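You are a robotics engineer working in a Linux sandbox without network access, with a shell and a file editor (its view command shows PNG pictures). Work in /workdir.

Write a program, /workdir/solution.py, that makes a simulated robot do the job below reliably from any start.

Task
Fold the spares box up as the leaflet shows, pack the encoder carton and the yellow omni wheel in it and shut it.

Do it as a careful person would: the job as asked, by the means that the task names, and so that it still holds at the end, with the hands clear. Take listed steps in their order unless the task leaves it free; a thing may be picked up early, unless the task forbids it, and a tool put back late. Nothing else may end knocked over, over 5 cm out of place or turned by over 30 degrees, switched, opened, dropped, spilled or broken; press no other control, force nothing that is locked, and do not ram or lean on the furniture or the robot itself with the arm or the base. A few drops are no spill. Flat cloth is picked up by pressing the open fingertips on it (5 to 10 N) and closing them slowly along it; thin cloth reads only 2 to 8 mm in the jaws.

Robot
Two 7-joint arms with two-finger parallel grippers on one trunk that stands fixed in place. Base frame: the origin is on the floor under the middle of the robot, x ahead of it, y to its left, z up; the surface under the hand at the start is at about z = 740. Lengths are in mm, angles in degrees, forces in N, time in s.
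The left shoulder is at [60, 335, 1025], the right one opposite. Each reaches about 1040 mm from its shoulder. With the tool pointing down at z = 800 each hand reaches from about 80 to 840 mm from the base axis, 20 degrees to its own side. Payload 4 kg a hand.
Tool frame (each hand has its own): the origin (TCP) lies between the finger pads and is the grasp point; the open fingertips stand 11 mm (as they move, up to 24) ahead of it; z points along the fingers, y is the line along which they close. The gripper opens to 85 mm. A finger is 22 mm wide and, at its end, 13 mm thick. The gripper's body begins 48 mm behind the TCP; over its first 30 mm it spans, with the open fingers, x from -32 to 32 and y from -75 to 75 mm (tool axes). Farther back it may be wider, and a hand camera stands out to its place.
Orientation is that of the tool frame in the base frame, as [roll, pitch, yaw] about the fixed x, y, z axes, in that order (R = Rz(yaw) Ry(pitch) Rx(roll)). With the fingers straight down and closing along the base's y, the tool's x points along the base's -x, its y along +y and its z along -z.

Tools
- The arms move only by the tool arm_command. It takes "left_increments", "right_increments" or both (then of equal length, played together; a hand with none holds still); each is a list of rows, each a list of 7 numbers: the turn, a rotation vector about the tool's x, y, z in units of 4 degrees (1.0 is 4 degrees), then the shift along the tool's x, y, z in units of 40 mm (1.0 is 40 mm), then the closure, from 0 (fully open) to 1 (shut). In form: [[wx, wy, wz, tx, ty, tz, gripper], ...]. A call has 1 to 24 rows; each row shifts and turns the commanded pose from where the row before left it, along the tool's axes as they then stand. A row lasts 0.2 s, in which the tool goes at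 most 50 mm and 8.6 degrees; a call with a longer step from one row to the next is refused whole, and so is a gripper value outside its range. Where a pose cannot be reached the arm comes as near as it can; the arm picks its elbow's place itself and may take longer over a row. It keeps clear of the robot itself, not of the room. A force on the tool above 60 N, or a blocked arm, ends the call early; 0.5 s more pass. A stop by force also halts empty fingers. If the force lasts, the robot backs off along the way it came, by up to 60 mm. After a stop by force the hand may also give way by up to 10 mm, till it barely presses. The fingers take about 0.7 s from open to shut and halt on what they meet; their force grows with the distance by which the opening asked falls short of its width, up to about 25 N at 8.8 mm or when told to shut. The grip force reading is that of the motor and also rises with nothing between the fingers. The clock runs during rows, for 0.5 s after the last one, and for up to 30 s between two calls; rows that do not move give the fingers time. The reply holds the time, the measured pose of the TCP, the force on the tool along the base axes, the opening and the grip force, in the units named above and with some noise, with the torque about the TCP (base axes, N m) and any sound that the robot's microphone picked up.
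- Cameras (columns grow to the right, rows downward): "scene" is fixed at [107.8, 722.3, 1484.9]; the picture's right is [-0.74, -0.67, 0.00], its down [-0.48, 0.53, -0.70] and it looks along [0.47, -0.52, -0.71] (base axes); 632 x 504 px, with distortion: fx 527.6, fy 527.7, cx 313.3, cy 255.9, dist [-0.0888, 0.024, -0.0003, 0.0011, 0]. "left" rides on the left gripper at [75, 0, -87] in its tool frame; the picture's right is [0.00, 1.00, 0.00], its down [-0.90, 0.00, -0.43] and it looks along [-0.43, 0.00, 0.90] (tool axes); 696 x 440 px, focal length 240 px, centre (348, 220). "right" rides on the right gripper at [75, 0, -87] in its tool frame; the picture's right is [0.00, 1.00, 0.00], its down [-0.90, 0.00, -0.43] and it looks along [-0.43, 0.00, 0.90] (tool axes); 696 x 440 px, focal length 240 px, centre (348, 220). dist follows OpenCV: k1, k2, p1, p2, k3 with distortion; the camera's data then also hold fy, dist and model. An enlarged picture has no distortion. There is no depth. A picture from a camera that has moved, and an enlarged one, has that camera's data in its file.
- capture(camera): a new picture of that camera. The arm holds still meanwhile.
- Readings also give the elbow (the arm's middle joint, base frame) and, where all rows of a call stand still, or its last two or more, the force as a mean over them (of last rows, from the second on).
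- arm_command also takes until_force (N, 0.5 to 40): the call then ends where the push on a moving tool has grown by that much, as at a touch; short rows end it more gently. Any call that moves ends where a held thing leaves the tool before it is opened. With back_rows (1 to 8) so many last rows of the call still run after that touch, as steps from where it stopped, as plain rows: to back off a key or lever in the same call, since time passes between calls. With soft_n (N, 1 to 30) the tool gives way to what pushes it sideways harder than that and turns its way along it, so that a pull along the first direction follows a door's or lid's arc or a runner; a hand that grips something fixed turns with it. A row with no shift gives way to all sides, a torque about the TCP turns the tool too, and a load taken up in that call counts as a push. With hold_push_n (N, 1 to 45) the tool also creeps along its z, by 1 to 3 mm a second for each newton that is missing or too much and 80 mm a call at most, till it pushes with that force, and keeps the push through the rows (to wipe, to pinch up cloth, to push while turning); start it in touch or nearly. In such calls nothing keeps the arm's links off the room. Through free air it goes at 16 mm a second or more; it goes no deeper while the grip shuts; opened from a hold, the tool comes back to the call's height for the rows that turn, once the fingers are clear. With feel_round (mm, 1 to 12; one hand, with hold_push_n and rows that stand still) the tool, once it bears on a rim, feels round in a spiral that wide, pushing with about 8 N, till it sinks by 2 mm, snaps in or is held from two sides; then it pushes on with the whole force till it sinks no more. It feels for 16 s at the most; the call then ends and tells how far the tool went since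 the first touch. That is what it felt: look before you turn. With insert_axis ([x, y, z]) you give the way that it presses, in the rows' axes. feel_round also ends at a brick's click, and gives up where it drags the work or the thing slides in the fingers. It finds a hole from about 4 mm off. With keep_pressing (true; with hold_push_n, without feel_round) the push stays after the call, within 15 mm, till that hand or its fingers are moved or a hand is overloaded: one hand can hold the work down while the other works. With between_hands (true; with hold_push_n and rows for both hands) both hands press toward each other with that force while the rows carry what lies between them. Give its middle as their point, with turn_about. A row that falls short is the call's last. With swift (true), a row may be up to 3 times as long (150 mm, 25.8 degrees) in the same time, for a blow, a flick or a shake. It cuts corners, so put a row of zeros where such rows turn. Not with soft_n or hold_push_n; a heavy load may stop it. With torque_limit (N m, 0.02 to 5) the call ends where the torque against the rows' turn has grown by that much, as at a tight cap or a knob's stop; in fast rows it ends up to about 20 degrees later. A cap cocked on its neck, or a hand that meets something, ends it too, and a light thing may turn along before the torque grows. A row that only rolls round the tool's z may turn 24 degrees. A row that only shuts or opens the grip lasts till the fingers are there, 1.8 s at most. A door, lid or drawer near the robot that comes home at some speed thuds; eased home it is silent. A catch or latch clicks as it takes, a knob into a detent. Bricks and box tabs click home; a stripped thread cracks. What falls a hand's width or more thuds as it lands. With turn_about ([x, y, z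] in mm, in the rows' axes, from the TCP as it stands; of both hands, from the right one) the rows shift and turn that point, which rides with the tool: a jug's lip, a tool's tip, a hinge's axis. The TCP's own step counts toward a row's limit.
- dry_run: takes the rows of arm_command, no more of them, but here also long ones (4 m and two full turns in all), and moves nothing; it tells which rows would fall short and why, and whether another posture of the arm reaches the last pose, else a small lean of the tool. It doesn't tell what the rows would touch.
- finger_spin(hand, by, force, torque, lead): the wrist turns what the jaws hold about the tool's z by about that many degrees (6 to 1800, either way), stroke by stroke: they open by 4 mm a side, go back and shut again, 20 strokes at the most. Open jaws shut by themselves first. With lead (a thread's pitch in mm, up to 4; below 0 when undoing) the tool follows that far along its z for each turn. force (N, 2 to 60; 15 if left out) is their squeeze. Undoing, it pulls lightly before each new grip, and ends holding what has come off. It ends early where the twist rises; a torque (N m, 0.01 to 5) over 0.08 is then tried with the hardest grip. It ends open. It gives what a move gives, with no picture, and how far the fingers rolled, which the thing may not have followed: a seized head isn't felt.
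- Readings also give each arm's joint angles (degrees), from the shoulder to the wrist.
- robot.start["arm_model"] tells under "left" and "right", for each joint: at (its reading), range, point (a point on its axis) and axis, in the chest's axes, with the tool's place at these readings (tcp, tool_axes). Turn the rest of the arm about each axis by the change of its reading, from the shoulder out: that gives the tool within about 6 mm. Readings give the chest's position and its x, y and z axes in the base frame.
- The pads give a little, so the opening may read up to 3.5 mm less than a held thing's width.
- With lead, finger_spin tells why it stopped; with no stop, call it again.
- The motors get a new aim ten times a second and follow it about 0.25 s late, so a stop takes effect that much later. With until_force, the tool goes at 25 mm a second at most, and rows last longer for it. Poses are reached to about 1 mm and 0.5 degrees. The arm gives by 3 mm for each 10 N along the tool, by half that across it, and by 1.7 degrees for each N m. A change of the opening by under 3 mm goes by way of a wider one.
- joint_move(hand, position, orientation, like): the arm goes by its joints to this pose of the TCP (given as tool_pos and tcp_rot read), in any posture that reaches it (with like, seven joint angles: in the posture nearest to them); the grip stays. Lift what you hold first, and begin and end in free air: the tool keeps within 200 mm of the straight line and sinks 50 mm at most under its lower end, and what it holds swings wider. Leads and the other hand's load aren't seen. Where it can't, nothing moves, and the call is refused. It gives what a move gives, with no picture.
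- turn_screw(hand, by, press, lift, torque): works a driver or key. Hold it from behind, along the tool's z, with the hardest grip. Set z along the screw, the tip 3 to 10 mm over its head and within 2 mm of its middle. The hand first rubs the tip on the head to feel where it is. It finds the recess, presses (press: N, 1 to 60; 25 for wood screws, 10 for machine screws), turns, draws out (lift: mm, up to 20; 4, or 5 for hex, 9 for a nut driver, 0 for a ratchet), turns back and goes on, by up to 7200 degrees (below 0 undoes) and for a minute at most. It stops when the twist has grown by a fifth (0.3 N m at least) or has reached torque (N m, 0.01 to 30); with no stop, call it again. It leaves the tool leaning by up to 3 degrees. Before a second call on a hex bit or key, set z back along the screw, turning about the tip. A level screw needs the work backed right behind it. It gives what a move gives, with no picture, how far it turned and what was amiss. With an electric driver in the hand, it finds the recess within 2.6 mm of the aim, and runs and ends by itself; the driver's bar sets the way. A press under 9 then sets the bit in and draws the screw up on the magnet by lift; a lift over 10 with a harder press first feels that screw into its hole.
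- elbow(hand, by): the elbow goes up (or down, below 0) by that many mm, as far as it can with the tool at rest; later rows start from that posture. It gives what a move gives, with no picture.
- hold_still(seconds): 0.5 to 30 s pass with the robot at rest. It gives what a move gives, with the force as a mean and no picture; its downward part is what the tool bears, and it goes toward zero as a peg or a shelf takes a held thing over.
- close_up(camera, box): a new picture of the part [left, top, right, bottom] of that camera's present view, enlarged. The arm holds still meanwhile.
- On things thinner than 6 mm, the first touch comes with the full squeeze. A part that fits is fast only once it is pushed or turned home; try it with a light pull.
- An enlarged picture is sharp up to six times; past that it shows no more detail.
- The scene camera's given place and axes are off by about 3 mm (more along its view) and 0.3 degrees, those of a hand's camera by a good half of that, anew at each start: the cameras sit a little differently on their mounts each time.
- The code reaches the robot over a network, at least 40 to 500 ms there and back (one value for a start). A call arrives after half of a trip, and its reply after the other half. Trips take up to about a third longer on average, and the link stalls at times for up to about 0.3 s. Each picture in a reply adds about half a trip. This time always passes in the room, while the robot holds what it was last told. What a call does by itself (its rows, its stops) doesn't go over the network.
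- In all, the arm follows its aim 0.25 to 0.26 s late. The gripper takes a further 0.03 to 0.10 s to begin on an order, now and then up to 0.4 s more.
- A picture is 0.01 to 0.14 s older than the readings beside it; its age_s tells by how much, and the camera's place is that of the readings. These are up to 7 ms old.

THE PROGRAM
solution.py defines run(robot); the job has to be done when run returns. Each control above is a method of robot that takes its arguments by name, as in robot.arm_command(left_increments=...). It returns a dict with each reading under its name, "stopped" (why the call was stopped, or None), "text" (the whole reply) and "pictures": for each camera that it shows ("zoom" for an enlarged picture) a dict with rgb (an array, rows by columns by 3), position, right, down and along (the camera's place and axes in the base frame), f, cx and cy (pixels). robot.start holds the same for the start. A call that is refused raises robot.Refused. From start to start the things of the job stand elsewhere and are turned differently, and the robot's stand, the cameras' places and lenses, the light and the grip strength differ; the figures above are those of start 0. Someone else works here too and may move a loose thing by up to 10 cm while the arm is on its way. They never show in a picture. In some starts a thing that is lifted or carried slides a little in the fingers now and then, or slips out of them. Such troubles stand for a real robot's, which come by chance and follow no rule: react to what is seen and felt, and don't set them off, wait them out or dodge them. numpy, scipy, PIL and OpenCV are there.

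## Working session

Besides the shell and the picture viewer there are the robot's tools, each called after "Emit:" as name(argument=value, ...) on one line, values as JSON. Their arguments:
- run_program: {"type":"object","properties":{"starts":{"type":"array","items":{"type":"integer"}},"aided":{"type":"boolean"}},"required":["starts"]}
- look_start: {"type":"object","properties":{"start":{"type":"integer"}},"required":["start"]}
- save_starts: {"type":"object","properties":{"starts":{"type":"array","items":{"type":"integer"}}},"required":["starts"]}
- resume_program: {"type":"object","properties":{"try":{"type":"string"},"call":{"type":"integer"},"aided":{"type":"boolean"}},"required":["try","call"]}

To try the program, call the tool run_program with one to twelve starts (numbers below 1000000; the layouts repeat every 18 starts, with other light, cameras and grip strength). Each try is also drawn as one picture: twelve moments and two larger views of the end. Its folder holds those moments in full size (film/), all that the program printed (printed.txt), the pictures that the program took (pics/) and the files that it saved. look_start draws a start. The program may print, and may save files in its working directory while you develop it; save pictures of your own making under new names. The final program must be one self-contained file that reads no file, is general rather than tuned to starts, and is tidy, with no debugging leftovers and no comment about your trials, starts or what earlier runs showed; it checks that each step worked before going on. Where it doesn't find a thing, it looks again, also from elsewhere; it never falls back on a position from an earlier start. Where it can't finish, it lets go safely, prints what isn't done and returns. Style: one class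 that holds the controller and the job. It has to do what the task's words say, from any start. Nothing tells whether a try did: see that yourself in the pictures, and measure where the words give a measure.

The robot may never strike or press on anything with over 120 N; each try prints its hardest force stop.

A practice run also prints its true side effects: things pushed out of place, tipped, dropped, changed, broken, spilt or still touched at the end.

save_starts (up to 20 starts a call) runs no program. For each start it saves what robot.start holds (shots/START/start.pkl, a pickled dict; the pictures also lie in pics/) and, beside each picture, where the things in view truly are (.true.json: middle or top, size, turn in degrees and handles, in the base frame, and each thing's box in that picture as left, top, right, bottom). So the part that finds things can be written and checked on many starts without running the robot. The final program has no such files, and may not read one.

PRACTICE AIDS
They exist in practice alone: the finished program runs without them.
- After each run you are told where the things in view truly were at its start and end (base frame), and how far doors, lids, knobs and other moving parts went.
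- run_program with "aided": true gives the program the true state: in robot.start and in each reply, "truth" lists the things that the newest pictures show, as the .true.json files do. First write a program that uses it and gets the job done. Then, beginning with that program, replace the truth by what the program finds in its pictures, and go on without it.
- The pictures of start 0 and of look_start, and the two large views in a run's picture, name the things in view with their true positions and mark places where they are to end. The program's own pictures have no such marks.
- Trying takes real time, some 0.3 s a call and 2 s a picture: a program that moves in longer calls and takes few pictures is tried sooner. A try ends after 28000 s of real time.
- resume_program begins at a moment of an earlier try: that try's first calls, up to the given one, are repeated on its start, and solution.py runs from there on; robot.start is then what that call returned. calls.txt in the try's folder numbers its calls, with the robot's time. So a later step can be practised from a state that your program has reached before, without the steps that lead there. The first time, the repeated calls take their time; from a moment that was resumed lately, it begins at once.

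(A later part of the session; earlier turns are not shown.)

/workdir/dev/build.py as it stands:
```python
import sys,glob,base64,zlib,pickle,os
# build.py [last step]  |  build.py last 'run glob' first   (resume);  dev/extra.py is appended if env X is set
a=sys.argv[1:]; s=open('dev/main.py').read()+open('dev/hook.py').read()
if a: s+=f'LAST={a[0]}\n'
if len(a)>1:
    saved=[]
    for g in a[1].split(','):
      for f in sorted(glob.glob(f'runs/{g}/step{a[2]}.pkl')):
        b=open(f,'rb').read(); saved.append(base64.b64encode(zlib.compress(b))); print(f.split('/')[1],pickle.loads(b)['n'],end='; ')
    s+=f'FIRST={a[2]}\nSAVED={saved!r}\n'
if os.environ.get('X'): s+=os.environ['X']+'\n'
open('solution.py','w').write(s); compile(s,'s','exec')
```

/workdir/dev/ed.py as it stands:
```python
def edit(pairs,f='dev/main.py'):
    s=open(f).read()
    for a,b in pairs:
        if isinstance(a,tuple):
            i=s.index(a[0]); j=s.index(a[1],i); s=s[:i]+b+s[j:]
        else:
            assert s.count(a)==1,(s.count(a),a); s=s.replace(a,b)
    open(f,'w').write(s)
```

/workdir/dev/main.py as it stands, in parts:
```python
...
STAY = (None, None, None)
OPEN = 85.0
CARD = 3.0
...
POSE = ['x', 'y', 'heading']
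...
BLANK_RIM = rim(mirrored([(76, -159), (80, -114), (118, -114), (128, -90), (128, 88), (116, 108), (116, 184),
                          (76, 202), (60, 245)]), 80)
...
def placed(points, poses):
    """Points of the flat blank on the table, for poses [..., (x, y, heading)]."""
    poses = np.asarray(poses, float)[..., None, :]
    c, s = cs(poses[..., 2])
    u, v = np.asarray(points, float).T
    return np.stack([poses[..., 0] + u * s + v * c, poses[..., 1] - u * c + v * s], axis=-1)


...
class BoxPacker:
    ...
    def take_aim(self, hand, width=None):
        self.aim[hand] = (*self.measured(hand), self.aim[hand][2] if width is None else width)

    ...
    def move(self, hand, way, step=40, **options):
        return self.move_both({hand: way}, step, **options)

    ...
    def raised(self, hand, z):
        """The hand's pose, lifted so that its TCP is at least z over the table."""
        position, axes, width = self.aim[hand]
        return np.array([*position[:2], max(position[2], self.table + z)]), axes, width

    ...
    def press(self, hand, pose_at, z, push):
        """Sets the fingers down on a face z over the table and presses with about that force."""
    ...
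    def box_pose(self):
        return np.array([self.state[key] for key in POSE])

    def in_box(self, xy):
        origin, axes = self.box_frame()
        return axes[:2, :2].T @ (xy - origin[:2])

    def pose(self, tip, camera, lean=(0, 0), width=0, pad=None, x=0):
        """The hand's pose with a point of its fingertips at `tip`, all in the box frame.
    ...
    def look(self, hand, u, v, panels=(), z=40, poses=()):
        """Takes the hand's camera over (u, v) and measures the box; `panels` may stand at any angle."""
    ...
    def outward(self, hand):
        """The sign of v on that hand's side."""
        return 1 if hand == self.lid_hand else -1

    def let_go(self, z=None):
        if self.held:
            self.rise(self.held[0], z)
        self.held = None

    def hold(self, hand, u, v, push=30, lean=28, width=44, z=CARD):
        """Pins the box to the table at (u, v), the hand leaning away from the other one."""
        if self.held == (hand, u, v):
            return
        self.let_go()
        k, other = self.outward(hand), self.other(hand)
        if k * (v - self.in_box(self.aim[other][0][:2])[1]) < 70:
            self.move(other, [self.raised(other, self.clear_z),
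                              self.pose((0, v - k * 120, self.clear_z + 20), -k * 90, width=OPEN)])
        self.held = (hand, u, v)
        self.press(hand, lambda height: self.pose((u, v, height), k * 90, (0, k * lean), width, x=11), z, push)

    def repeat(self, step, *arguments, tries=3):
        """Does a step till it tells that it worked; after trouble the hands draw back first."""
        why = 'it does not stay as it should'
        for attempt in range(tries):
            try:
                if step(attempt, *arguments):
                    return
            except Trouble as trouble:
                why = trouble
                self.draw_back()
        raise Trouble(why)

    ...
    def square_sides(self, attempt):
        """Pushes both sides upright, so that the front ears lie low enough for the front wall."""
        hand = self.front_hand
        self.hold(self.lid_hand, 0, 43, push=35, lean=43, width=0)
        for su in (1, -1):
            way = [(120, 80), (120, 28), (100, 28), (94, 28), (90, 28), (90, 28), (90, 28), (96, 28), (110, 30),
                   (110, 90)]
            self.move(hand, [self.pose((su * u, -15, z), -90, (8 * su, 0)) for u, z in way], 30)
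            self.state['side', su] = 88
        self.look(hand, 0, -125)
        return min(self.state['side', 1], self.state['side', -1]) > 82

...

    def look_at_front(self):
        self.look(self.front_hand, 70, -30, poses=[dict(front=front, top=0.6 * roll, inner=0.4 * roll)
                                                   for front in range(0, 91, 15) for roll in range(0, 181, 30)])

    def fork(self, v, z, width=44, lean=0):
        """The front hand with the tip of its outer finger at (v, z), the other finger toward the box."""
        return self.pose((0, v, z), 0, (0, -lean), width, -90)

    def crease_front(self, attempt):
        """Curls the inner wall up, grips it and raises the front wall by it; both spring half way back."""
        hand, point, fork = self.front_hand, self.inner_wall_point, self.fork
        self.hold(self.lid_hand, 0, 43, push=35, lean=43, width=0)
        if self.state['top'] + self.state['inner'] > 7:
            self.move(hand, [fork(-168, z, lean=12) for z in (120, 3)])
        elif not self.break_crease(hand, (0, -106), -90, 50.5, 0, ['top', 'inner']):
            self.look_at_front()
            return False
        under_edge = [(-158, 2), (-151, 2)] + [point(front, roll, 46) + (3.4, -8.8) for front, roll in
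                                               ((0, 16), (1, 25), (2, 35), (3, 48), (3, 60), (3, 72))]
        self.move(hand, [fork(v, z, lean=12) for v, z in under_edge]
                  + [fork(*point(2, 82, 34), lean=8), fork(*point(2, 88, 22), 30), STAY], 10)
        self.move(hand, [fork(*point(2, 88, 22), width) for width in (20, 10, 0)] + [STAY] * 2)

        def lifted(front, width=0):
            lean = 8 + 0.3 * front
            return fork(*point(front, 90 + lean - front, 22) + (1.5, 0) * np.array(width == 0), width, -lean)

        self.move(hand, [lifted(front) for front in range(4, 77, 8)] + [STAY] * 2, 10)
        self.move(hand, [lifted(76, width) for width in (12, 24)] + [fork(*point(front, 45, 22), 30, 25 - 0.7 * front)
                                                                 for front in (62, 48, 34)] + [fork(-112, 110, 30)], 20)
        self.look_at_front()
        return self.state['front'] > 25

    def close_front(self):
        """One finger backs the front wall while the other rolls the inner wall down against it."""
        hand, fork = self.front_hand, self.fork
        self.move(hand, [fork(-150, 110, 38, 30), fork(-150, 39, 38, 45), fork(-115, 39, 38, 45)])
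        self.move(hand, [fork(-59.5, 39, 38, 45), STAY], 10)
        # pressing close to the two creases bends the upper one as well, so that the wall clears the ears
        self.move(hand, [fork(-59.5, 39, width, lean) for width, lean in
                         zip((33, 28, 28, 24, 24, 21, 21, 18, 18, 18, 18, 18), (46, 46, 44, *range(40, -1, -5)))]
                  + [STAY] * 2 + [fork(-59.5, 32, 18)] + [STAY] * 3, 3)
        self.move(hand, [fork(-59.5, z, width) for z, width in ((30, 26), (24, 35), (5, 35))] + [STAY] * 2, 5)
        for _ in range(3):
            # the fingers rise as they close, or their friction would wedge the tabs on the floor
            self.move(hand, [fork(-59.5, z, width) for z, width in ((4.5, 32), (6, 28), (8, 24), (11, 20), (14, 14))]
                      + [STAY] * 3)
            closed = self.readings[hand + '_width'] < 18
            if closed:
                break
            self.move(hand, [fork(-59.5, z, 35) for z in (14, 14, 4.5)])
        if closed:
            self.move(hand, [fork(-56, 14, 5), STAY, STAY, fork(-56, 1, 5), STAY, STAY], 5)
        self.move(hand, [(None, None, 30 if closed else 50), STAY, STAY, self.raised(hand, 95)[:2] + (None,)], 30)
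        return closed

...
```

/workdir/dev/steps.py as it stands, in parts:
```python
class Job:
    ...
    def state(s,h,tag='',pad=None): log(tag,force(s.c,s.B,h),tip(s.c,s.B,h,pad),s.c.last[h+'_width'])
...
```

Emit:
run_program(starts=[0,3,1,2,4,5], aided=true)

```text
start 0: the program ran to its end; ended at 545 s after 244 calls; force stops 0; side effects: none; picture: runs/052_start0/film.png
truly, at the start (base frame, mm): spares box middle [445.0, 248.0, 741.0], turned -153.0 degrees; encoder carton middle [499.0, 479.0, 749.0], turned -24.0 degrees; spares box inside top [446.0, 246.0, 743.0], turned -153.0 degrees; yellow omni wheel middle [499.0, -100.0, 748.0], turned -42.0 degrees; spares box right lid wing middle [434.0, 64.0, 741.0], turned to 0.0 degrees (shut 90.0, open 0.0); spares box right back ear middle [388.0, 129.0, 741.0], turned to 0.0 degrees (shut 90.0, open 0.0); spares box left front ear middle [501.0, 369.0, 741.0], turned to -0.0 degrees (shut 90.0, open 0.0); spares box lid middle [516.0, 110.0, 741.0], turned to -0.0 degrees (shut 90.0, open 0.0); spares box lid flap middle [549.0, 47.0, 741.0], turned to 0.0 degrees (shut 90.0, open 0.0); spares box right side middle [352.0, 200.0, 741.0], turned to -0.0 degrees (shut 90.0, open 0.0); spares box back wall middle [482.0, 176.0, 741.0], turned to -0.0 degrees (shut 90.0, open 0.0); spares box inner wall middle [384.0, 367.0, 741.0], turned to 0.0 degrees (shut 90.0, open 0.0); spares box wall top middle [396.0, 343.0, 741.0], turned to -0.0 degrees (shut 90.0, open 0.0); spares box left side middle [539.0, 296.0, 741.0], turned to -0.0 degrees (shut 90.0, open 0.0); orange ball middle [488.0, -210.0, 765.0], turned 71.0 degrees; spares box front wall middle [408.0, 319.0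, 741.0], turned to -0.0 degrees (shut 90.0, open 0.0)
truly, at the end (base frame, mm): spares box middle [494.0, 42.0, 741.0], turned -5.0 degrees; encoder carton middle [499.0, 479.0, 749.0], turned -24.0 degrees; spares box inside top [494.0, 44.0, 743.0], turned -5.0 degrees; yellow omni wheel middle [621.0, -188.0, 748.0], turned -42.0 degrees; spares box lid flap middle [512.0, 267.0, 742.0], turned to -0.0 degrees (shut 90.0, open 0.0); orange ball middle [488.0, -210.0, 765.0], turned 71.0 degrees; spares box left lid wing middle [413.0, 207.0, 742.0], turned to 0.0 degrees (shut 90.0, open 0.0); ball dish middle [488.0, -210.0, 749.0], turned -112.0 degrees; spares box lid middle [506.0, 197.0, 742.0], turned to -0.2 degrees (shut 90.0, open 0.0); spares box right lid wing middle [600.0, 192.0, 742.0], turned to 0.1 degrees (shut 90.0, open 0.0); spares box left back ear middle [442.0, 101.0, 766.0], turned to 86.4 degrees (shut 90.0, open 0.0); spares box back wall middle [500.0, 122.0, 742.0], turned to 0.2 degrees (shut 90.0, open 0.0)
truly, parts that move: spares box right lid wing turns from 90 (shut) to 0 (open) degrees: 0 at the start, 0 to 0.1 on the way, 0.1 at the end; spares box right back ear turns from 90 (shut) to 0 (open) degrees: 0 at the start, -27.9 to 157.7 on the way, 78.9 at the end; spares box left front ear turns from 90 (shut) to 0 (open) degrees: -0 at the start, -47.6 to 158.4 on the way, 86.7 at the end; spares box lid turns from 90 (shut) to 0 (open) degrees: -0 at the start, -0.6 to -0 on the way, -0.2 at the end; spares box lid flap turns from 90 (shut) to 0 (open) degrees: 0 at the start, 0 to 0 on the way, -0 at the end; spares box right side turns from 90 (shut) to 0 (open) degrees: -0 at the start, -0.1 to 146.7 on the way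, 86.4 at the end; spares box back wall turns from 90 (shut) to 0 (open) degrees: -0 at the start, -0.2 to 2.6 on the way, 0.2 at the end; spares box inner wall turns from 90 (shut) to 0 (open) degrees: 0 at the start, 0 to 120 on the way, 70.9 at the end
Stopped: it does not stay as it should. Not done: locking the front wall, folding the wings and the flap, raising the back wall, packing the carton, packing the wheel, shutting the box.

start 3: the program ran to its end; ended at 405 s after 195 calls; force stops 1, the hardest at 60 N; side effects: none; picture: runs/052_start3/film.png
truly, at the start (base frame, mm): spares box middle [471.0, 153.0, 741.0], turned -179.0 degrees; encoder carton middle [464.0, 374.0, 749.0], turned -167.0 degrees; spares box inside top [471.0, 151.0, 743.0], turned -179.0 degrees; yellow omni wheel middle [336.0, -240.0, 748.0], turned 156.0 degrees; spares box inner wall middle [468.0, 287.0, 741.0], turned to 0.0 degrees (shut 90.0, open 0.0); spares box right lid wing middle [381.0, -7.0, 741.0], turned to 0.0 degrees (shut 90.0, open 0.0); spares box wall top middle [468.0, 260.0, 741.0], turned to -0.0 degrees (shut 90.0, open 0.0); leaflet middle [714.0, 240.0, 873.0], turned -85.0 degrees; spares box left front ear middle [574.0, 238.0, 741.0], turned to -0.0 degrees (shut 90.0, open 0.0); spares box front wall middle [469.0, 233.0, 741.0], turned to -0.0 degrees (shut 90.0, open 0.0); spares box right back ear middle [368.0, 71.0, 741.0], turned to 0.0 degrees (shut 90.0, open 0.0); spares box lid middle [475.0, -2.0, 741.0], turned to -0.0 degrees (shut 90.0, open 0.0); spares box lid flap middle [477.0, -73.0, 741.0], turned to 0.0 degrees (shut 90.0, open 0.0); spares box back wall middle [473.0, 73.0, 741.0], turned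 to -0.0 degrees (shut 90.0, open 0.0); spares box right side middle [366.0, 150.0, 741.0], turned to -0.0 degrees (shut 90.0, open 0.0); spares box right front ear middle [364.0, 233.0, 741.0], turned to -0.0 degrees (shut 90.0, open 0.0)
truly, at the end (base frame, mm): spares box middle [439.0, 72.0, 741.0], turned 176.0 degrees; encoder carton middle [464.0, 374.0, 749.0], turned -167.0 degrees; spares box inside top [439.0, 71.0, 743.0], turned 176.0 degrees; yellow omni wheel middle [336.0, -240.0, 748.0], turned 156.0 degrees; spares box wall top middle [445.0, 158.0, 782.0], turned to 39.1 degrees (shut 90.0, open 0.0); spares box inner wall middle [443.0, 136.0, 793.0], turned to 70.1 degrees (shut 90.0, open 0.0); spares box lid flap middle [425.0, -153.0, 742.0], turned to -0.0 degrees (shut 90.0, open 0.0); spares box front wall middle [444.0, 143.0, 760.0], turned to 51.7 degrees (shut 90.0, open 0.0); leaflet middle [715.0, 240.0, 873.0], turned -85.0 degrees; spares box right front ear middle [391.0, 130.0, 765.0], turned to 87.6 degrees (shut 90.0, open 0.0); spares box left front ear middle [496.0, 124.0, 766.0], turned to 85.6 degrees (shut 90.0, open 0.0)
truly, parts that move: spares box inner wall turns from 90 (shut) to 0 (open) degrees: 0 at the start, 0 to 118.8 on the way, 70.1 at the end; spares box right lid wing turns from 90 (shut) to 0 (open) degrees: 0 at the start, 0 to 0 on the way, 0 at the end; spares box wall top turns from 90 (shut) to 0 (open) degrees: -0 at the start, -0 to 74.7 on the way, 39.1 at the end; spares box left front ear turns from 90 (shut) to 0 (open) degrees: -0 at the start, -43.8 to 154.2 on the way, 85.6 at the end; spares box front wall turns from 90 (shut) to 0 (open) degrees: -0 at the start, -0.2 to 90.7 on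 the way, 51.7 at the end; spares box right back ear turns from 90 (shut) to 0 (open) degrees: 0 at the start, -59.4 to 160 on the way, 87.3 at the end; spares box lid turns from 90 (shut) to 0 (open) degrees: -0 at the start, -0.6 to -0 on the way, -0.2 at the end; spares box lid flap turns from 90 (shut) to 0 (open) degrees: 0 at the start, 0 to 0 on the way, -0 at the end
Stopped: it does not stay as it should. Not done: locking the front wall, folding the wings and the flap, raising the back wall, packing the carton, packing the wheel, shutting the box.

start 1: the program ran to its end; ended at 500 s after 233 calls; force stops 0; side effects: none; picture: runs/052_start1/film.png
truly, at the start (base frame, mm): spares box middle [527.0, -140.0, 741.0], turned -26.0 degrees; encoder carton middle [428.0, 237.0, 749.0], turned 74.0 degrees; spares box inside top [528.0, -138.0, 743.0], turned -26.0 degrees; yellow omni wheel middle [349.0, -251.0, 748.0], turned 79.0 degrees; orange ball middle [499.0, -358.0, 765.0], turned 69.0 degrees; ball dish middle [499.0, -358.0, 749.0], turned -114.0 degrees; spares box inner wall middle [470.0, -261.0, 741.0], turned to 0.0 degrees (shut 90.0, open 0.0); spares box wall top middle [481.0, -237.0, 741.0], turned to -0.0 degrees (shut 90.0, open 0.0); spares box front wall middle [493.0, -212.0, 741.0], turned to -0.0 degrees (shut 90.0, open 0.0); spares box right front ear middle [586.0, -260.0, 741.0], turned to -0.0 degrees (shut 90.0, open 0.0); spares box left lid wing middle [511.0, 43.0, 741.0], turned to 0.0 degrees (shut 90.0, open 0.0); spares box left back ear middle [467.0, -23.0, 741.0], turned to 0.0 degrees (shut 90.0, open 0.0); spares box left front ear middle [397.0, -169.0, 741.0], turned to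 -0.0 degrees (shut 90.0, open 0.0); spares box lid middle [594.0, 0.0, 741.0], turned to -0.0 degrees (shut 90.0, open 0.0); spares box right side middle [622.0, -185.0, 741.0], turned to -0.0 degrees (shut 90.0, open 0.0); spares box lid flap middle [625.0, 64.0, 741.0], turned to 0.0 degrees (shut 90.0, open 0.0)
truly, at the end (base frame, mm): spares box middle [470.0, -18.0, 741.0], turned -178.0 degrees; encoder carton middle [428.0, 237.0, 749.0], turned 74.0 degrees; spares box inside top [470.0, -20.0, 743.0], turned -178.0 degrees; yellow omni wheel middle [370.0, -330.0, 748.0], turned 78.0 degrees; orange ball middle [499.0, -358.0, 765.0], turned 69.0 degrees; ball dish middle [499.0, -358.0, 749.0], turned -114.0 degrees; spares box lid flap middle [480.0, -244.0, 742.0], turned to -0.0 degrees (shut 90.0, open 0.0); spares box right lid wing middle [383.0, -180.0, 742.0], turned to 0.0 degrees (shut 90.0, open 0.0); spares box lid middle [477.0, -174.0, 742.0], turned to -0.1 degrees (shut 90.0, open 0.0); spares box left lid wing middle [571.0, -172.0, 742.0], turned to 0.1 degrees (shut 90.0, open 0.0); spares box back wall middle [474.0, -99.0, 742.0], turned to 0.1 degrees (shut 90.0, open 0.0); spares box right back ear middle [417.0, -76.0, 765.0], turned to 86.2 degrees (shut 90.0, open 0.0)
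truly, parts that move: spares box inner wall turns from 90 (shut) to 0 (open) degrees: 0 at the start, 0 to 116.7 on the way, 68.8 at the end; spares box wall top turns from 90 (shut) to 0 (open) degrees: -0 at the start, -0 to 82 on the way, 44.3 at the end; spares box front wall turns from 90 (shut) to 0 (open) degrees: -0 at the start, -0.4 to 90.5 on the way, 52 at the end; spares box right front ear turns from 90 (shut) to 0 (open) degrees: -0 at the start, -66.5 to 158.6 on the way, 87.2 at the end; spares box left lid wing turns from 90 (shut) to 0 (open) degrees: 0 at the start, 0 to 0.1 on the way, 0.1 at the end; spares box left back ear turns from 90 (shut) to 0 (open) degrees: 0 at the start, -27.9 to 156.7 on the way, 85.7 at the end; spares box left front ear turns from 90 (shut) to 0 (open) degrees: -0 at the start, -27.9 to 154.5 on the way, 84.5 at the end; spares box lid turns from 90 (shut) to 0 (open) degrees: -0 at the start, -0.2 to -0 on the way, -0.1 at the end
Stopped: it does not stay as it should. Not done: locking the front wall, folding the wings and the flap, raising the back wall, packing the carton, packing the wheel, shutting the box.

start 2: the program ran to its end; ended at 436 s after 213 calls; force stops 0; side effects: none; picture: runs/052_start2/film.png
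truly, at the start (base frame, mm): spares box middle [420.0, -173.0, 741.0], turned -67.0 degrees; encoder carton middle [452.0, 152.0, 749.0], turned -175.0 degrees; spares box inside top [422.0, -173.0, 743.0], turned -67.0 degrees; yellow omni wheel middle [580.0, -318.0, 748.0], turned 140.0 degrees; orange ball middle [602.0, -442.0, 765.0], turned 96.0 degrees; ball dish middle [602.0, -442.0, 749.0], turned -87.0 degrees; spares box right side middle [461.0, -270.0, 741.0], turned to -0.0 degrees (shut 90.0, open 0.0); spares box right front ear middle [385.0, -302.0, 741.0], turned to -0.0 degrees (shut 90.0, open 0.0); spares box right back ear middle [534.0, -240.0, 741.0], turned to 0.0 degrees (shut 90.0, open 0.0); spares box left side middle [380.0, -76.0, 741.0], turned to -0.0 degrees (shut 90.0, open 0.0); spares box left back ear middle [454.0, -46.0, 741.0], turned to 0.0 degrees (shut 90.0, open 0.0); spares box left front ear middle [304.0, -108.0, 741.0], turned to -0.0 degrees (shut 90.0, open 0.0); spares box left lid wing middle [530.0, -26.0, 741.0], turned to 0.0 degrees (shut 90.0, open 0.0); spares box right lid wing middle [602.0, -199.0, 741.0], turned to 0.0 degrees (shut 90.0, open 0.0); spares box back wall middle [495.0, -142.0, 741.0], turned to -0.0 degrees (shut 90.0, open 0.0); spares box front wall middle [346.0, -204.0, 741.0], turned to -0.0 degrees (shut 90.0, open 0.0)
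truly, at the end (base frame, mm): spares box middle [477.0, -10.0, 742.0], turned -3.0 degrees; encoder carton middle [365.0, 325.0, 749.0], turned -175.0 degrees; spares box inside top [478.0, -8.0, 743.0], turned -3.0 degrees; yellow omni wheel middle [580.0, -318.0, 748.0], turned 140.0 degrees; orange ball middle [602.0, -442.0, 765.0], turned 96.0 degrees; ball dish middle [602.0, -442.0, 749.0], turned -87.0 degrees; spares box lid flap middle [490.0, 216.0, 742.0], turned to -0.0 degrees (shut 90.0, open 0.0); spares box left lid wing middle [392.0, 153.0, 742.0], turned to 0.0 degrees (shut 90.0, open 0.0); spares box lid middle [486.0, 146.0, 742.0], turned to -0.2 degrees (shut 90.0, open 0.0); spares box wall top middle [473.0, -95.0, 782.0], turned to 35.2 degrees (shut 90.0, open 0.0); spares box inner wall middle [474.0, -74.0, 794.0], turned to 71.6 degrees (shut 90.0, open 0.0); spares box front wall middle [473.0, -81.0, 760.0], turned to 51.7 degrees (shut 90.0, open 0.0)
truly, parts that move: spares box right side turns from 90 (shut) to 0 (open) degrees: -0 at the start, -0 to 146.7 on the way, 86.4 at the end; spares box right front ear turns from 90 (shut) to 0 (open) degrees: -0 at the start, -27.9 to 154.1 on the way, 84.5 at the end; spares box right back ear turns from 90 (shut) to 0 (open) degrees: 0 at the start, -27.9 to 159 on the way, 80.4 at the end; spares box left side turns from 90 (shut) to 0 (open) degrees: -0 at the start, -0 to 155.6 on the way, 88.5 at the end; spares box left back ear turns from 90 (shut) to 0 (open) degrees: 0 at the start, -61.7 to 157.6 on the way, 86 at the end; spares box left front ear turns from 90 (shut) to 0 (open) degrees: -0 at the start, -61.7 to 155.8 on the way, 86.1 at the end; spares box left lid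 wing turns from 90 (shut) to 0 (open) degrees: 0 at the start, 0 to 0 on the way, 0 at the end; spares box right lid wing turns from 90 (shut) to 0 (open) degrees: 0 at the start, 0 to 0 on the way, 0 at the end
Stopped: it does not stay as it should. Not done: locking the front wall, folding the wings and the flap, raising the back wall, packing the carton, packing the wheel, shutting the box.

start 4: the program ran to its end; ended at 425 s after 198 calls; force stops 1, the hardest at 60 N; side effects: none; picture: runs/052_start4/film.png
truly, at the start (base frame, mm): spares box middle [522.0, 66.0, 741.0], turned -26.0 degrees; encoder carton middle [387.0, 325.0, 749.0], turned 167.0 degrees; spares box inside top [522.0, 67.0, 743.0], turned -26.0 degrees; yellow omni wheel middle [442.0, -159.0, 748.0], turned 131.0 degrees; spares box left lid wing middle [507.0, 249.0, 741.0], turned to 0.0 degrees (shut 90.0, open 0.0); spares box left back ear middle [463.0, 184.0, 741.0], turned to 0.0 degrees (shut 90.0, open 0.0); spares box lid middle [590.0, 205.0, 741.0], turned to -0.0 degrees (shut 90.0, open 0.0); spares box back wall middle [557.0, 138.0, 741.0], turned to -0.0 degrees (shut 90.0, open 0.0); spares box lid flap middle [621.0, 269.0, 741.0], turned to 0.0 degrees (shut 90.0, open 0.0); spares box inner wall middle [463.0, -54.0, 741.0], turned to 0.0 degrees (shut 90.0, open 0.0); spares box left side middle [427.0, 112.0, 741.0], turned to -0.0 degrees (shut 90.0, open 0.0); spares box wall top middle [475.0, -30.0, 741.0], turned to -0.0 degrees (shut 90.0, open 0.0); spares box front wall middle [486.0, -6.0, 741.0], turned to -0.0 degrees (shut 90.0, open 0.0); spares box left front ear middle [391.0, 38.0, 741.0], turned to -0.0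 degrees (shut 90.0, open 0.0); spares box right front ear middle [580.0, -54.0, 741.0], turned to -0.0 degrees (shut 90.0, open 0.0); spares box right lid wing middle [675.0, 166.0, 741.0], turned to 0.0 degrees (shut 90.0, open 0.0)
truly, at the end (base frame, mm): spares box middle [486.0, 21.0, 741.0], turned 0.0 degrees; encoder carton middle [387.0, 325.0, 749.0], turned 167.0 degrees; spares box inside top [486.0, 23.0, 743.0], turned 0.0 degrees; yellow omni wheel middle [409.0, -267.0, 748.0], turned 132.0 degrees; orange ball middle [530.0, -352.0, 765.0], turned 123.0 degrees; ball dish middle [530.0, -352.0, 749.0], turned -60.0 degrees; spares box lid flap middle [485.0, 247.0, 742.0], turned to -0.0 degrees (shut 90.0, open 0.0); spares box left lid wing middle [392.0, 179.0, 742.0], turned to 0.0 degrees (shut 90.0, open 0.0); spares box lid middle [486.0, 176.0, 742.0], turned to -0.1 degrees (shut 90.0, open 0.0); spares box right lid wing middle [579.0, 179.0, 742.0], turned to -0.0 degrees (shut 90.0, open 0.0); spares box back wall middle [486.0, 101.0, 742.0], turned to 0.1 degrees (shut 90.0, open 0.0); spares box left back ear middle [431.0, 76.0, 765.0], turned to 86.0 degrees (shut 90.0, open 0.0)
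truly, parts that move: spares box left lid wing turns from 90 (shut) to 0 (open) degrees: 0 at the start, 0 to 0 on the way, 0 at the end; spares box left back ear turns from 90 (shut) to 0 (open) degrees: 0 at the start, -68.3 to 157.6 on the way, 86 at the end; spares box lid turns from 90 (shut) to 0 (open) degrees: -0 at the start, -0.9 to -0 on the way, -0.1 at the end; spares box back wall turns from 90 (shut) to 0 (open) degrees: -0 at the start, -0 to 5.5 on the way, 0.1 at the end; spares box lid flap turns from 90 (shut) to 0 (open) degrees: 0 at the start, 0 to 0 on the way, -0 at the end; spares box inner wall turns from 90 (shut) to 0 (open) degrees: 0 at the start, 0 to 119 on the way, 70.2 at the end; spares box left side turns from 90 (shut) to 0 (open) degrees: -0 at the start, -0 to 157.6 on the way, 89.8 at the end; spares box wall top turns from 90 (shut) to 0 (open) degrees: -0 at the start, -0 to 67.5 on the way, 37.1 at the end
Stopped: it does not stay as it should. Not done: locking the front wall, folding the wings and the flap, raising the back wall, packing the carton, packing the wheel, shutting the box.

start 5: the program ran to its end; ended at 467 s after 212 calls; force stops 0; side effects: none; picture: runs/052_start5/film.png
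truly, at the start (base frame, mm): spares box middle [460.0, -23.0, 741.0], turned -35.0 degrees; encoder carton middle [457.0, 270.0, 749.0], turned -50.0 degrees; spares box inside top [461.0, -22.0, 743.0], turned -35.0 degrees; yellow omni wheel middle [368.0, -185.0, 748.0], turned 44.0 degrees; spares box right front ear middle [498.0, -151.0, 741.0], turned to -0.0 degrees (shut 90.0, open 0.0); orange ball middle [498.0, -363.0, 765.0], turned 57.0 degrees; spares box right side middle [546.0, -84.0, 741.0], turned to -0.0 degrees (shut 90.0, open 0.0); spares box inner wall middle [383.0, -133.0, 741.0], turned to 0.0 degrees (shut 90.0, open 0.0); spares box wall top middle [398.0, -111.0, 741.0], turned to -0.0 degrees (shut 90.0, open 0.0); ball dish middle [498.0, -363.0, 749.0], turned -126.0 degrees; spares box front wall middle [414.0, -89.0, 741.0], turned to -0.0 degrees (shut 90.0, open 0.0); spares box left lid wing middle [473.0, 160.0, 741.0], turned to 0.0 degrees (shut 90.0, open 0.0); spares box lid flap middle [589.0, 162.0, 741.0], turned to 0.0 degrees (shut 90.0, open 0.0); spares box lid middle [549.0, 104.0, 741.0], turned to -0.0 degrees (shut 90.0, open 0.0); spares box left back ear middle [419.0, 102.0, 741.0], turned to 0.0 degrees (shut 90.0, open 0.0); spares box right back ear middle [591.0, -18.0, 741.0], turned to 0.0 degrees (shut 90.0, open 0.0)
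truly, at the end (base frame, mm): spares box middle [483.0, 2.0, 742.0], turned -1.0 degrees; encoder carton middle [392.0, 359.0, 749.0], turned -49.0 degrees; spares box inside top [483.0, 4.0, 743.0], turned -1.0 degrees; yellow omni wheel middle [371.0, -260.0, 748.0], turned 44.0 degrees; orange ball middle [498.0, -363.0, 765.0], turned 57.0 degrees; ball dish middle [498.0, -363.0, 749.0], turned -126.0 degrees; spares box lid flap middle [487.0, 228.0, 742.0], turned to -0.0 degrees (shut 90.0, open 0.0); spares box left lid wing middle [392.0, 161.0, 742.0], turned to 0.0 degrees (shut 90.0, open 0.0); spares box lid middle [485.0, 157.0, 742.0], turned to -0.2 degrees (shut 90.0, open 0.0); spares box right lid wing middle [579.0, 158.0, 742.0], turned to -0.0 degrees (shut 90.0, open 0.0); spares box wall top middle [481.0, -86.0, 781.0], turned to 27.7 degrees (shut 90.0, open 0.0); spares box inner wall middle [482.0, -66.0, 796.0], turned to 71.7 degrees (shut 90.0, open 0.0)
truly, parts that move: spares box right front ear turns from 90 (shut) to 0 (open) degrees: -0 at the start, -29.2 to 154 on the way, 84.3 at the end; spares box right side turns from 90 (shut) to 0 (open) degrees: -0 at the start, -0 to 147.1 on the way, 86.5 at the end; spares box inner wall turns from 90 (shut) to 0 (open) degrees: 0 at the start, 0 to 122.3 on the way, 71.7 at the end; spares box wall top turns from 90 (shut) to 0 (open) degrees: -0 at the start, -3.4 to 71.3 on the way, 27.7 at the end; spares box front wall turns from 90 (shut) to 0 (open) degrees: -0 at the start, -1.4 to 90.8 on the way, 50 at the end; spares box left lid wing turns from 90 (shut) to 0 (open) degrees: 0 at the start, 0 to 0 on the way, 0 at the end; spares box lid flap turns from 90 (shut) to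 0 (open) degrees: 0 at the start, 0 to 0 on the way, -0 at the end; spares box lid turns from 90 (shut) to 0 (open) degrees: -0 at the start, -0.7 to -0 on the way, -0.2 at the end
Stopped: it does not stay as it should. Not done: locking the front wall, folding the wings and the flap, raising the back wall, packing the carton, packing the wheel, shutting the box.
```

```bash
cd /workdir; python3 dev/sum.py
```

```text
## 052_start0 Stopped: it does not stay as it should. Not done: locking the front wa
    cal [486.7 50.1 450.1] 170s S-=89/88 S-=80/88 S+=87/86 E+-=85/86 E--=85/87 E++=89/86 E-+=87/86 
    RETRY square_sides () 1
    front=27/33 top=27 inner=19/8 ERR@167[ 0.2  4.4 -0.2] front=44/52 top=39/35 inner=35/27 
    RETRY lock_front () 1
    front=37/52 top=74/35 inner=50/67 
    RETRY lock_front () 2
    front=41/52 top=74/35 inner=44/70 
    RETRY lock_front () 3
    front=44/52 top=73/35 inner=41/71
## 052_start1 Stopped: it does not stay as it should. Not done: locking the front wa
    cal [465.5 -13.2 -86.9] 152s S-=92/91 S+=86/86 E+-=83/84 E--=85/87 E++=88/86 E-+=88/86 front=31/36 top=28/38 inner=22/11 ERR@164[ 0.7 -4.1 -0.2] front=35/51 top=75/46 inner=56/58 
    RETRY lock_front () 1
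    front=39/52 top=74/46 inner=50/64 ERR@196[ 1.1 -4.4 -0.3] 
    RETRY lock_front () 2
    front=41/52 top=74/45 inner=45/68 ERR@211[ 0.9 -3.8 -0.4] 
    RETRY lock_front () 3
    front=42/52 top=77/44 inner=40/69 ERR@226[ 0.8 -3.6  0.5]
## 052_start2 Stopped: it does not stay as it should. Not done: locking the front wa
    cal [468.6 -3.6 90.6] 98s S-=91/90 S+=87/86 E+-=83/84 E--=84/85 E++=90/86 E-+=88/86 front=31/36 top=29 inner=20/10 front=38/52 top=75/35 inner=50/70 
    RETRY lock_front () 1
    front=41/52 top=76/35 inner=44/71 
    RETRY lock_front () 2
    front=43/52 top=75/35 inner=40/71 
    RETRY lock_front () 3
    front=44/52 top=76/35 inner=37/72
## 052_start3 Stopped: it does not stay as it should. Not done: locking the front wa
    cal [431.6 66.3 265.1] 72s S-=90/90 S-=82/90 S+=88/87 E+-=82/84 E--=85/86 E++=88/85 E-+=90/87 [101 stopped in row 3 (right hand): the force on the tool passed its limit ] 
    TROUBLE 101 square_sides stopped in row 3 (right hand): the force on the tool passed its limit at 60 N (the readings are from afte
    
    RETRY square_sides () 1
    front=31/36 top=28 inner=18/14 ERR@122[-0.3 -4.8 -0.3] front=38/51 top=69/39 inner=54/62 
    RETRY lock_front () 1
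    front=42/52 top=68/39 inner=48/68 ERR@154[-0.1 -3.1 -0.3] 
    RETRY lock_front () 2
    front=45/52 top=67/39 inner=46/70 
    RETRY lock_front () 3
    front=47/52 top=66/39 inner=42/70
## 052_start4 Stopped: it does not stay as it should. Not done: locking the front wa
    cal [476.  25.6 90.5] 82s S-=92/91 S+=87/86 E+-=83/83 E--=85/86 E++=87/85 E-+=87/86 [102 stopped in row 5 (left hand): the force on the tool passed its limit a] 
    TROUBLE 102 square_sides stopped in row 5 (left hand): the force on the tool passed its limit at 60 N (the readings are from after
    
    RETRY square_sides () 1
    front=32/38 top=23/27 inner=21/12 ERR@123[ 0.4  4.1 -0.3] front=19/52 top=73/36 inner=45/37 
    RETRY lock_front () 1
    front=39/52 top=75/37 inner=50/66 
    RETRY lock_front () 2
    front=41/52 top=74/37 inner=48/69 
    RETRY lock_front () 3
    front=44/52 top=73/37 inner=43/70
## 052_start5 Stopped: it does not stay as it should. Not done: locking the front wa
    cal [471.8  4.4 90.7] 125s S-=92/91 S-=84/91 S+=87/86 E+-=83/84 E--=85/87 E++=86/84 E-+=86/86 front=31/35 top=26 inner=17/7 ERR@137[ 1.5  3.4 -0.1] front=20/52 top=67/15 inner=49/59 
    RETRY lock_front () 1
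    front=46/52 top=56/24 inner=40/69 
    RETRY lock_front () 2
    front=48/52 top=58/27 inner=39/71 
    RETRY lock_front () 3
    front=48/50 top=57/28 inner=37/72
```

```bash
cd /workdir && for s in 2 3; do echo "## $s"; grep -n "close_front\|square_sides\|lock_front" runs/052_start$s/forces.txt | cut -d: -f2- | cut -c1-100 | head -24; done; sed -n 60,75p runs/052_start4/forces.txt | cut -c1-100; grep -n "^9[6-9] \|^10[0-4] " runs/052_start4/forces.txt | cut -c1-100
```

```text
## 2
120 249.5 square_sides r [ 0.4 -0.5  0.9] 0.1 hold 32
121 254.0 square_sides r [-0.1  0.1  0.2] 0.1 hold 32
135 288.0 close_front r [ 0.6 -0.9  0.7] 38.5 hold 31
136 290.1 close_front r [ 0.4 -2.6  1.3] 38.8 hold 30
137 294.9 close_front r [-7.2 -1.3 30.8] 19.2 hold 30
138 297.3 close_front r [-3.2 -4.3 18.5] 46.7 hold 29
139 300.0 close_front r [0.1 8.3 2.7] 41.3 hold 29
140 301.2 close_front r [-4.9 -8.  18.2] 42.3 hold 29
141 303.6 close_front r [1.  7.8 3.4] 37.5 hold 30
142 305.5 close_front r [ 0.5  0.3 -0.5] 35.8 hold 4
145 310.7 close_front r [-1.7 -3.6 -6. ] 13.2 hold 33
146 312.9 close_front r [-4.4 -9.8  6.3] 9.3 hold 31
147 315.9 close_front r [-0.7 -0.2  0.4] 30.2 hold 31
148 317.1 lock_front r [-0.   0.1  0.4] 0.0 hold 30
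149 318.2 lock_front r [-0.2  0.7  6.1] 0.0 hold 32
150 319.4 lock_front r [-1.6  1.5 10.1] 0.0 hold 32
151 320.6 lock_front r [-1.6  2.5 13.7] 0.0 hold 31
152 321.8 lock_front r [-3.6  2.9 16.2] 0.0 hold 31
153 323.0 lock_front r [-3.3  4.2 19.6] 0.0 hold 29
156 330.0 close_front r [-0.5  0.3 -0.6] 37.6 hold 32
157 332.0 close_front r [-0.9 -1.6  0.5] 38.0 hold 32
158 336.8 close_front r [-0.6 -1.9  6.7] 17.6 hold 31
159 339.1 close_front r [ 0.1 -1.   1.3] 35.8 hold 32
160 341.6 close_front r [ 1.3  1.9 -5.7] 15.1 hold 3
## 3
108 230.2 square_sides l [ 0.3 -0.4 -0.3] 0.0 hold 34
109 234.5 square_sides l [ 0.1  0.3 -0.4] 0.0 hold 34
123 268.7 close_front l [ 1.3 -0.8  0.3] 38.3 hold 36
124 270.7 close_front l [ 1.8 -4.3 -0.2] 38.7 hold 36
125 276.0 close_front l [-1.1 -6.5 12.6] 19.6 hold 36
126 278.4 close_front l [ 0.6 -5.   5.4] 36.2 hold 36
127 281.1 close_front l [ 2.7 -4.2 -2.8] 13.8 hold 36
128 283.3 close_front l [-1.6 -9.  13.5] 9.1 hold 34
129 286.3 close_front l [ 1.4 -1.3 -0.3] 30.2 hold 35
130 287.5 lock_front l [-0.5  0.1  0.7] 0.3 hold 35
131 288.7 lock_front l [-0.2  1.1  3.5] 0.3 hold 36
132 289.9 lock_front l [-1.3  2.2  7.5] 0.3 hold 35
133 291.1 lock_front l [-2.2  1.6 11.3] 0.3 hold 35
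134 292.3 lock_front l [-3.2  0.9 16. ] 0.3 hold 35
135 293.4 lock_front l [-5.7  1.  22.4] 0.3 hold 35
138 299.9 close_front l [ 0.1 -0.6 -0.2] 38.2 hold 34
139 301.9 close_front l [ 0.8 -1.6 -0.4] 38.2 hold 35
140 306.7 close_front l [-0.6 -4.   6.1] 17.3 hold 35
141 309.1 close_front l [ 0.1 -2.6  2.4] 36.0 hold 35
142 310.9 close_front l [ 1.1 -5.3 -2.2] 16.3 hold 2
145 315.3 close_front l [-4.9 -6.8 10.8] 8.9 hold 38
146 318.1 close_front l [-0.2 -0.3 -0.1] 30.5 hold 38
147 319.3 lock_front l [-0.3 -0.3  0.3] 0.1 hold 38
148 320.5 lock_front l [-0.5  0.2  1.7] 0.1 hold 38
78 175.1 fold_ear r [ 0.6 -0.7  0.4] 0.1 hold 14
79 176.7 look r [ 0.5  0.4 -0.5] 85.1 hold 13
81 180.5 fold_ear r [-0.2 -0.6  0. ] 0.2 hold 13
82 185.3 fold_ear r [0.5 0.  0.1] 0.2 hold 13
83 187.3 fold_ear r [-0.  -0.3  0.3] 0.2 hold 13
84 188.9 look r [0.5 0.3 1. ] 85.0 hold 13
86 192.1 rise l [ 0.6  0.5 -1.8] 44.1 hold -2
87 196.5 press r [ 0.1 -0.3  0.7] 44.5 hold 1
88 197.9 press r [-0.8 -1.8  9.7] 44.8 hold 10
89 199.6 press r [-2.  -1.8 14.8] 45.9 hold 13
90 203.2 fold_ear l [-0.1  0.   1.5] 0.0 hold 12
91 208.0 fold_ear l [-0.5  0.2  0.1] 0.0 hold 13
92 209.9 fold_ear l [ 0.3 -0.1 -1. ] 0.0 hold 12
93 211.5 look l [ 0.1 -0.5 -0.6] 85.4 hold 12
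95 215.4 fold_ear l [-0.3  0.7  0. ] 0.0 hold 12
96 220.2 fold_ear l [ 0.5 -0.1  0.2] 0.0 hold 12
75:96 220.2 fold_ear l [ 0.5 -0.1  0.2] 0.0 hold 12
76:97 222.2 fold_ear l [ 0.7 -0.2  0.1] 0.0 hold 12
77:98 223.8 look l [0.4 0.3 1.1] 85.5 hold 12
78:100 227.4 rise r [ 0.8 -0.2 -0.2] 44.3 hold -0
79:101 231.2 press l [-0.5  0.8 12.9] 0.1 hold 13
80:102 232.7 press l [-3.6  8.6 40.2] 0.1 hold 4
81:103 233.8 draw_back l [-0.5 -0.4  0.2] 0.1
82:104 234.9 rise l [ 0.3 -0.3 -0.9] 0.1
```

```bash
cd /workdir && cat > /tmp/e.py <<'EOF'
import sys; sys.path.insert(0,'dev')
from ed import edit
s=open('dev/main.py').read()
s=s.replace("self.hold(self.lid_hand, 0, 43, push=35, lean=43, width=0)","self.hold_tray()")
open('dev/main.py','w').write(s)
edit([
(("    def hold(self, hand, u, v","    def repeat(self"),
'''    def hold(self, hand, u, v, push=30, lean=28, narrow=False):
        """Pins the box to the table at (u, v), the hand leaning away from the other one."""
        if self.held == (hand, u, v):
            return
        self.let_go()
        k, other = self.outward(hand), self.other(hand)
        if k * (v - self.in_box(self.aim[other][0][:2])[1]) < 70:
            self.move(other, [self.raised(other, self.clear_z),
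                              self.pose((0, v - k * 120, self.clear_z + 20), -k * 90, width=OPEN)])
        self.held = (hand, u, v)
        fingers = dict(camera=0) if narrow else dict(camera=k * 90, width=44, x=11)
        self.press(hand, lambda z: self.pose((u, v, z + 4 * narrow), lean=(0, k * lean), **fingers), CARD, push)

    def hold_tray(self):
        """Pins the floor with shut fingers that reach in between the back ears."""
        self.hold(self.lid_hand, 0, 34, push=35, lean=42, narrow=True)

'''),
(("    def look_at_front(self):","    def fork(self"),
'''    def look_at_front(self):
        """The curled wall hides much of the outline, so a small shift of the box in this view is not believed."""
        before = self.box_pose()
        self.look(self.front_hand, 70, -30, poses=[dict(front=front, top=0.6 * roll, inner=0.4 * roll)
                                                   for front in range(0, 91, 15) for roll in range(0, 181, 30)])
        if np.abs(placed(BLANK_RIM, self.box_pose()) - placed(BLANK_RIM, before)).max() < 12:
            self.state.update(zip(POSE, before))

'''),
(("                  + [fork(*point(2, 82, 34), lean=8)","        self.look_at_front()\n        return self.state['front'] > 25"),
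'''                  + [fork(*point(2, 82, 34), lean=8), fork(*point(2, 88, 12), 30), STAY], 10)
        self.move(hand, [fork(*point(2, 88, 12), width) for width in (20, 10, 0)] + [STAY] * 2)

        def gripping(front, lean, squash=0):
            """The inner wall leans that far toward the box; `squash` pushes it toward the front wall's hinge."""
            v, z = point(front, 90 + lean - front, 12) + (1.5 + squash, 0)
            return fork(v, z, 0, -lean)

        # of the two creases the push bends the upper one, which lets the inner wall come down far enough later
        self.move(hand, [gripping(5, lean, lean / 4) for lean in range(5, 31, 5)] + [STAY] * 3)
        self.move(hand, [gripping(5, 30, 3)] + [gripping(front, 30) for front in range(12, 69, 8)] + [STAY] * 2, 10)
        self.move(hand, [(None, None, 12), (None, None, 24)] + [fork(*point(front, 60, 12), 30, 10 - 0.6 * front)
                                                                for front in (56, 42, 28)] + [fork(-112, 110, 30)], 20)
'''),
(("        self.move(hand, [fork(-150, 110, 38, 30)","        for _ in range(3):\n            # the fingers rise"),
'''        self.move(hand, [fork(-150, 110, 38, 30), fork(-150, 39, 38, 45), fork(-115, 39, 38, 45)])
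        self.move(hand, [fork(-61, 39, 38, 45), STAY], 10)
        self.move(hand, [fork(-61, 39, 38, lean) for lean in range(40, -1, -5)] + [STAY] * 2)
        self.move(hand, [fork(-61, 21, 38)] + [STAY] * 2, 5)
        self.move(hand, [fork(-60, 5, 35)] + [STAY] * 2, 5)
'''),
("""            self.move(hand, [fork(-56, 14, 5), STAY, STAY, fork(-56, 1, 5), STAY, STAY], 5)
""","""            self.move(hand, [fork(-56.5, 14, 5), STAY, STAY])
            self.move(hand, [STAY] * 8, hold_push_n=40)
            self.take_aim(hand)
"""),
])
EOF
python3 /tmp/e.py; X="TRACE={n:['front','top','inner',('ear',1,-1),('ear',-1,-1),('side',1),('side',-1)] for n in ('close_front','crease_front')}; TRACE_CAMS=['own']
Dev.fold_front=lambda s:(s.repeat(s.square_sides),s.repeat(s.crease_front),s.repeat(s.lock_front,tries=2))" python3 dev/build.py 4
```

```text
(no output)
```

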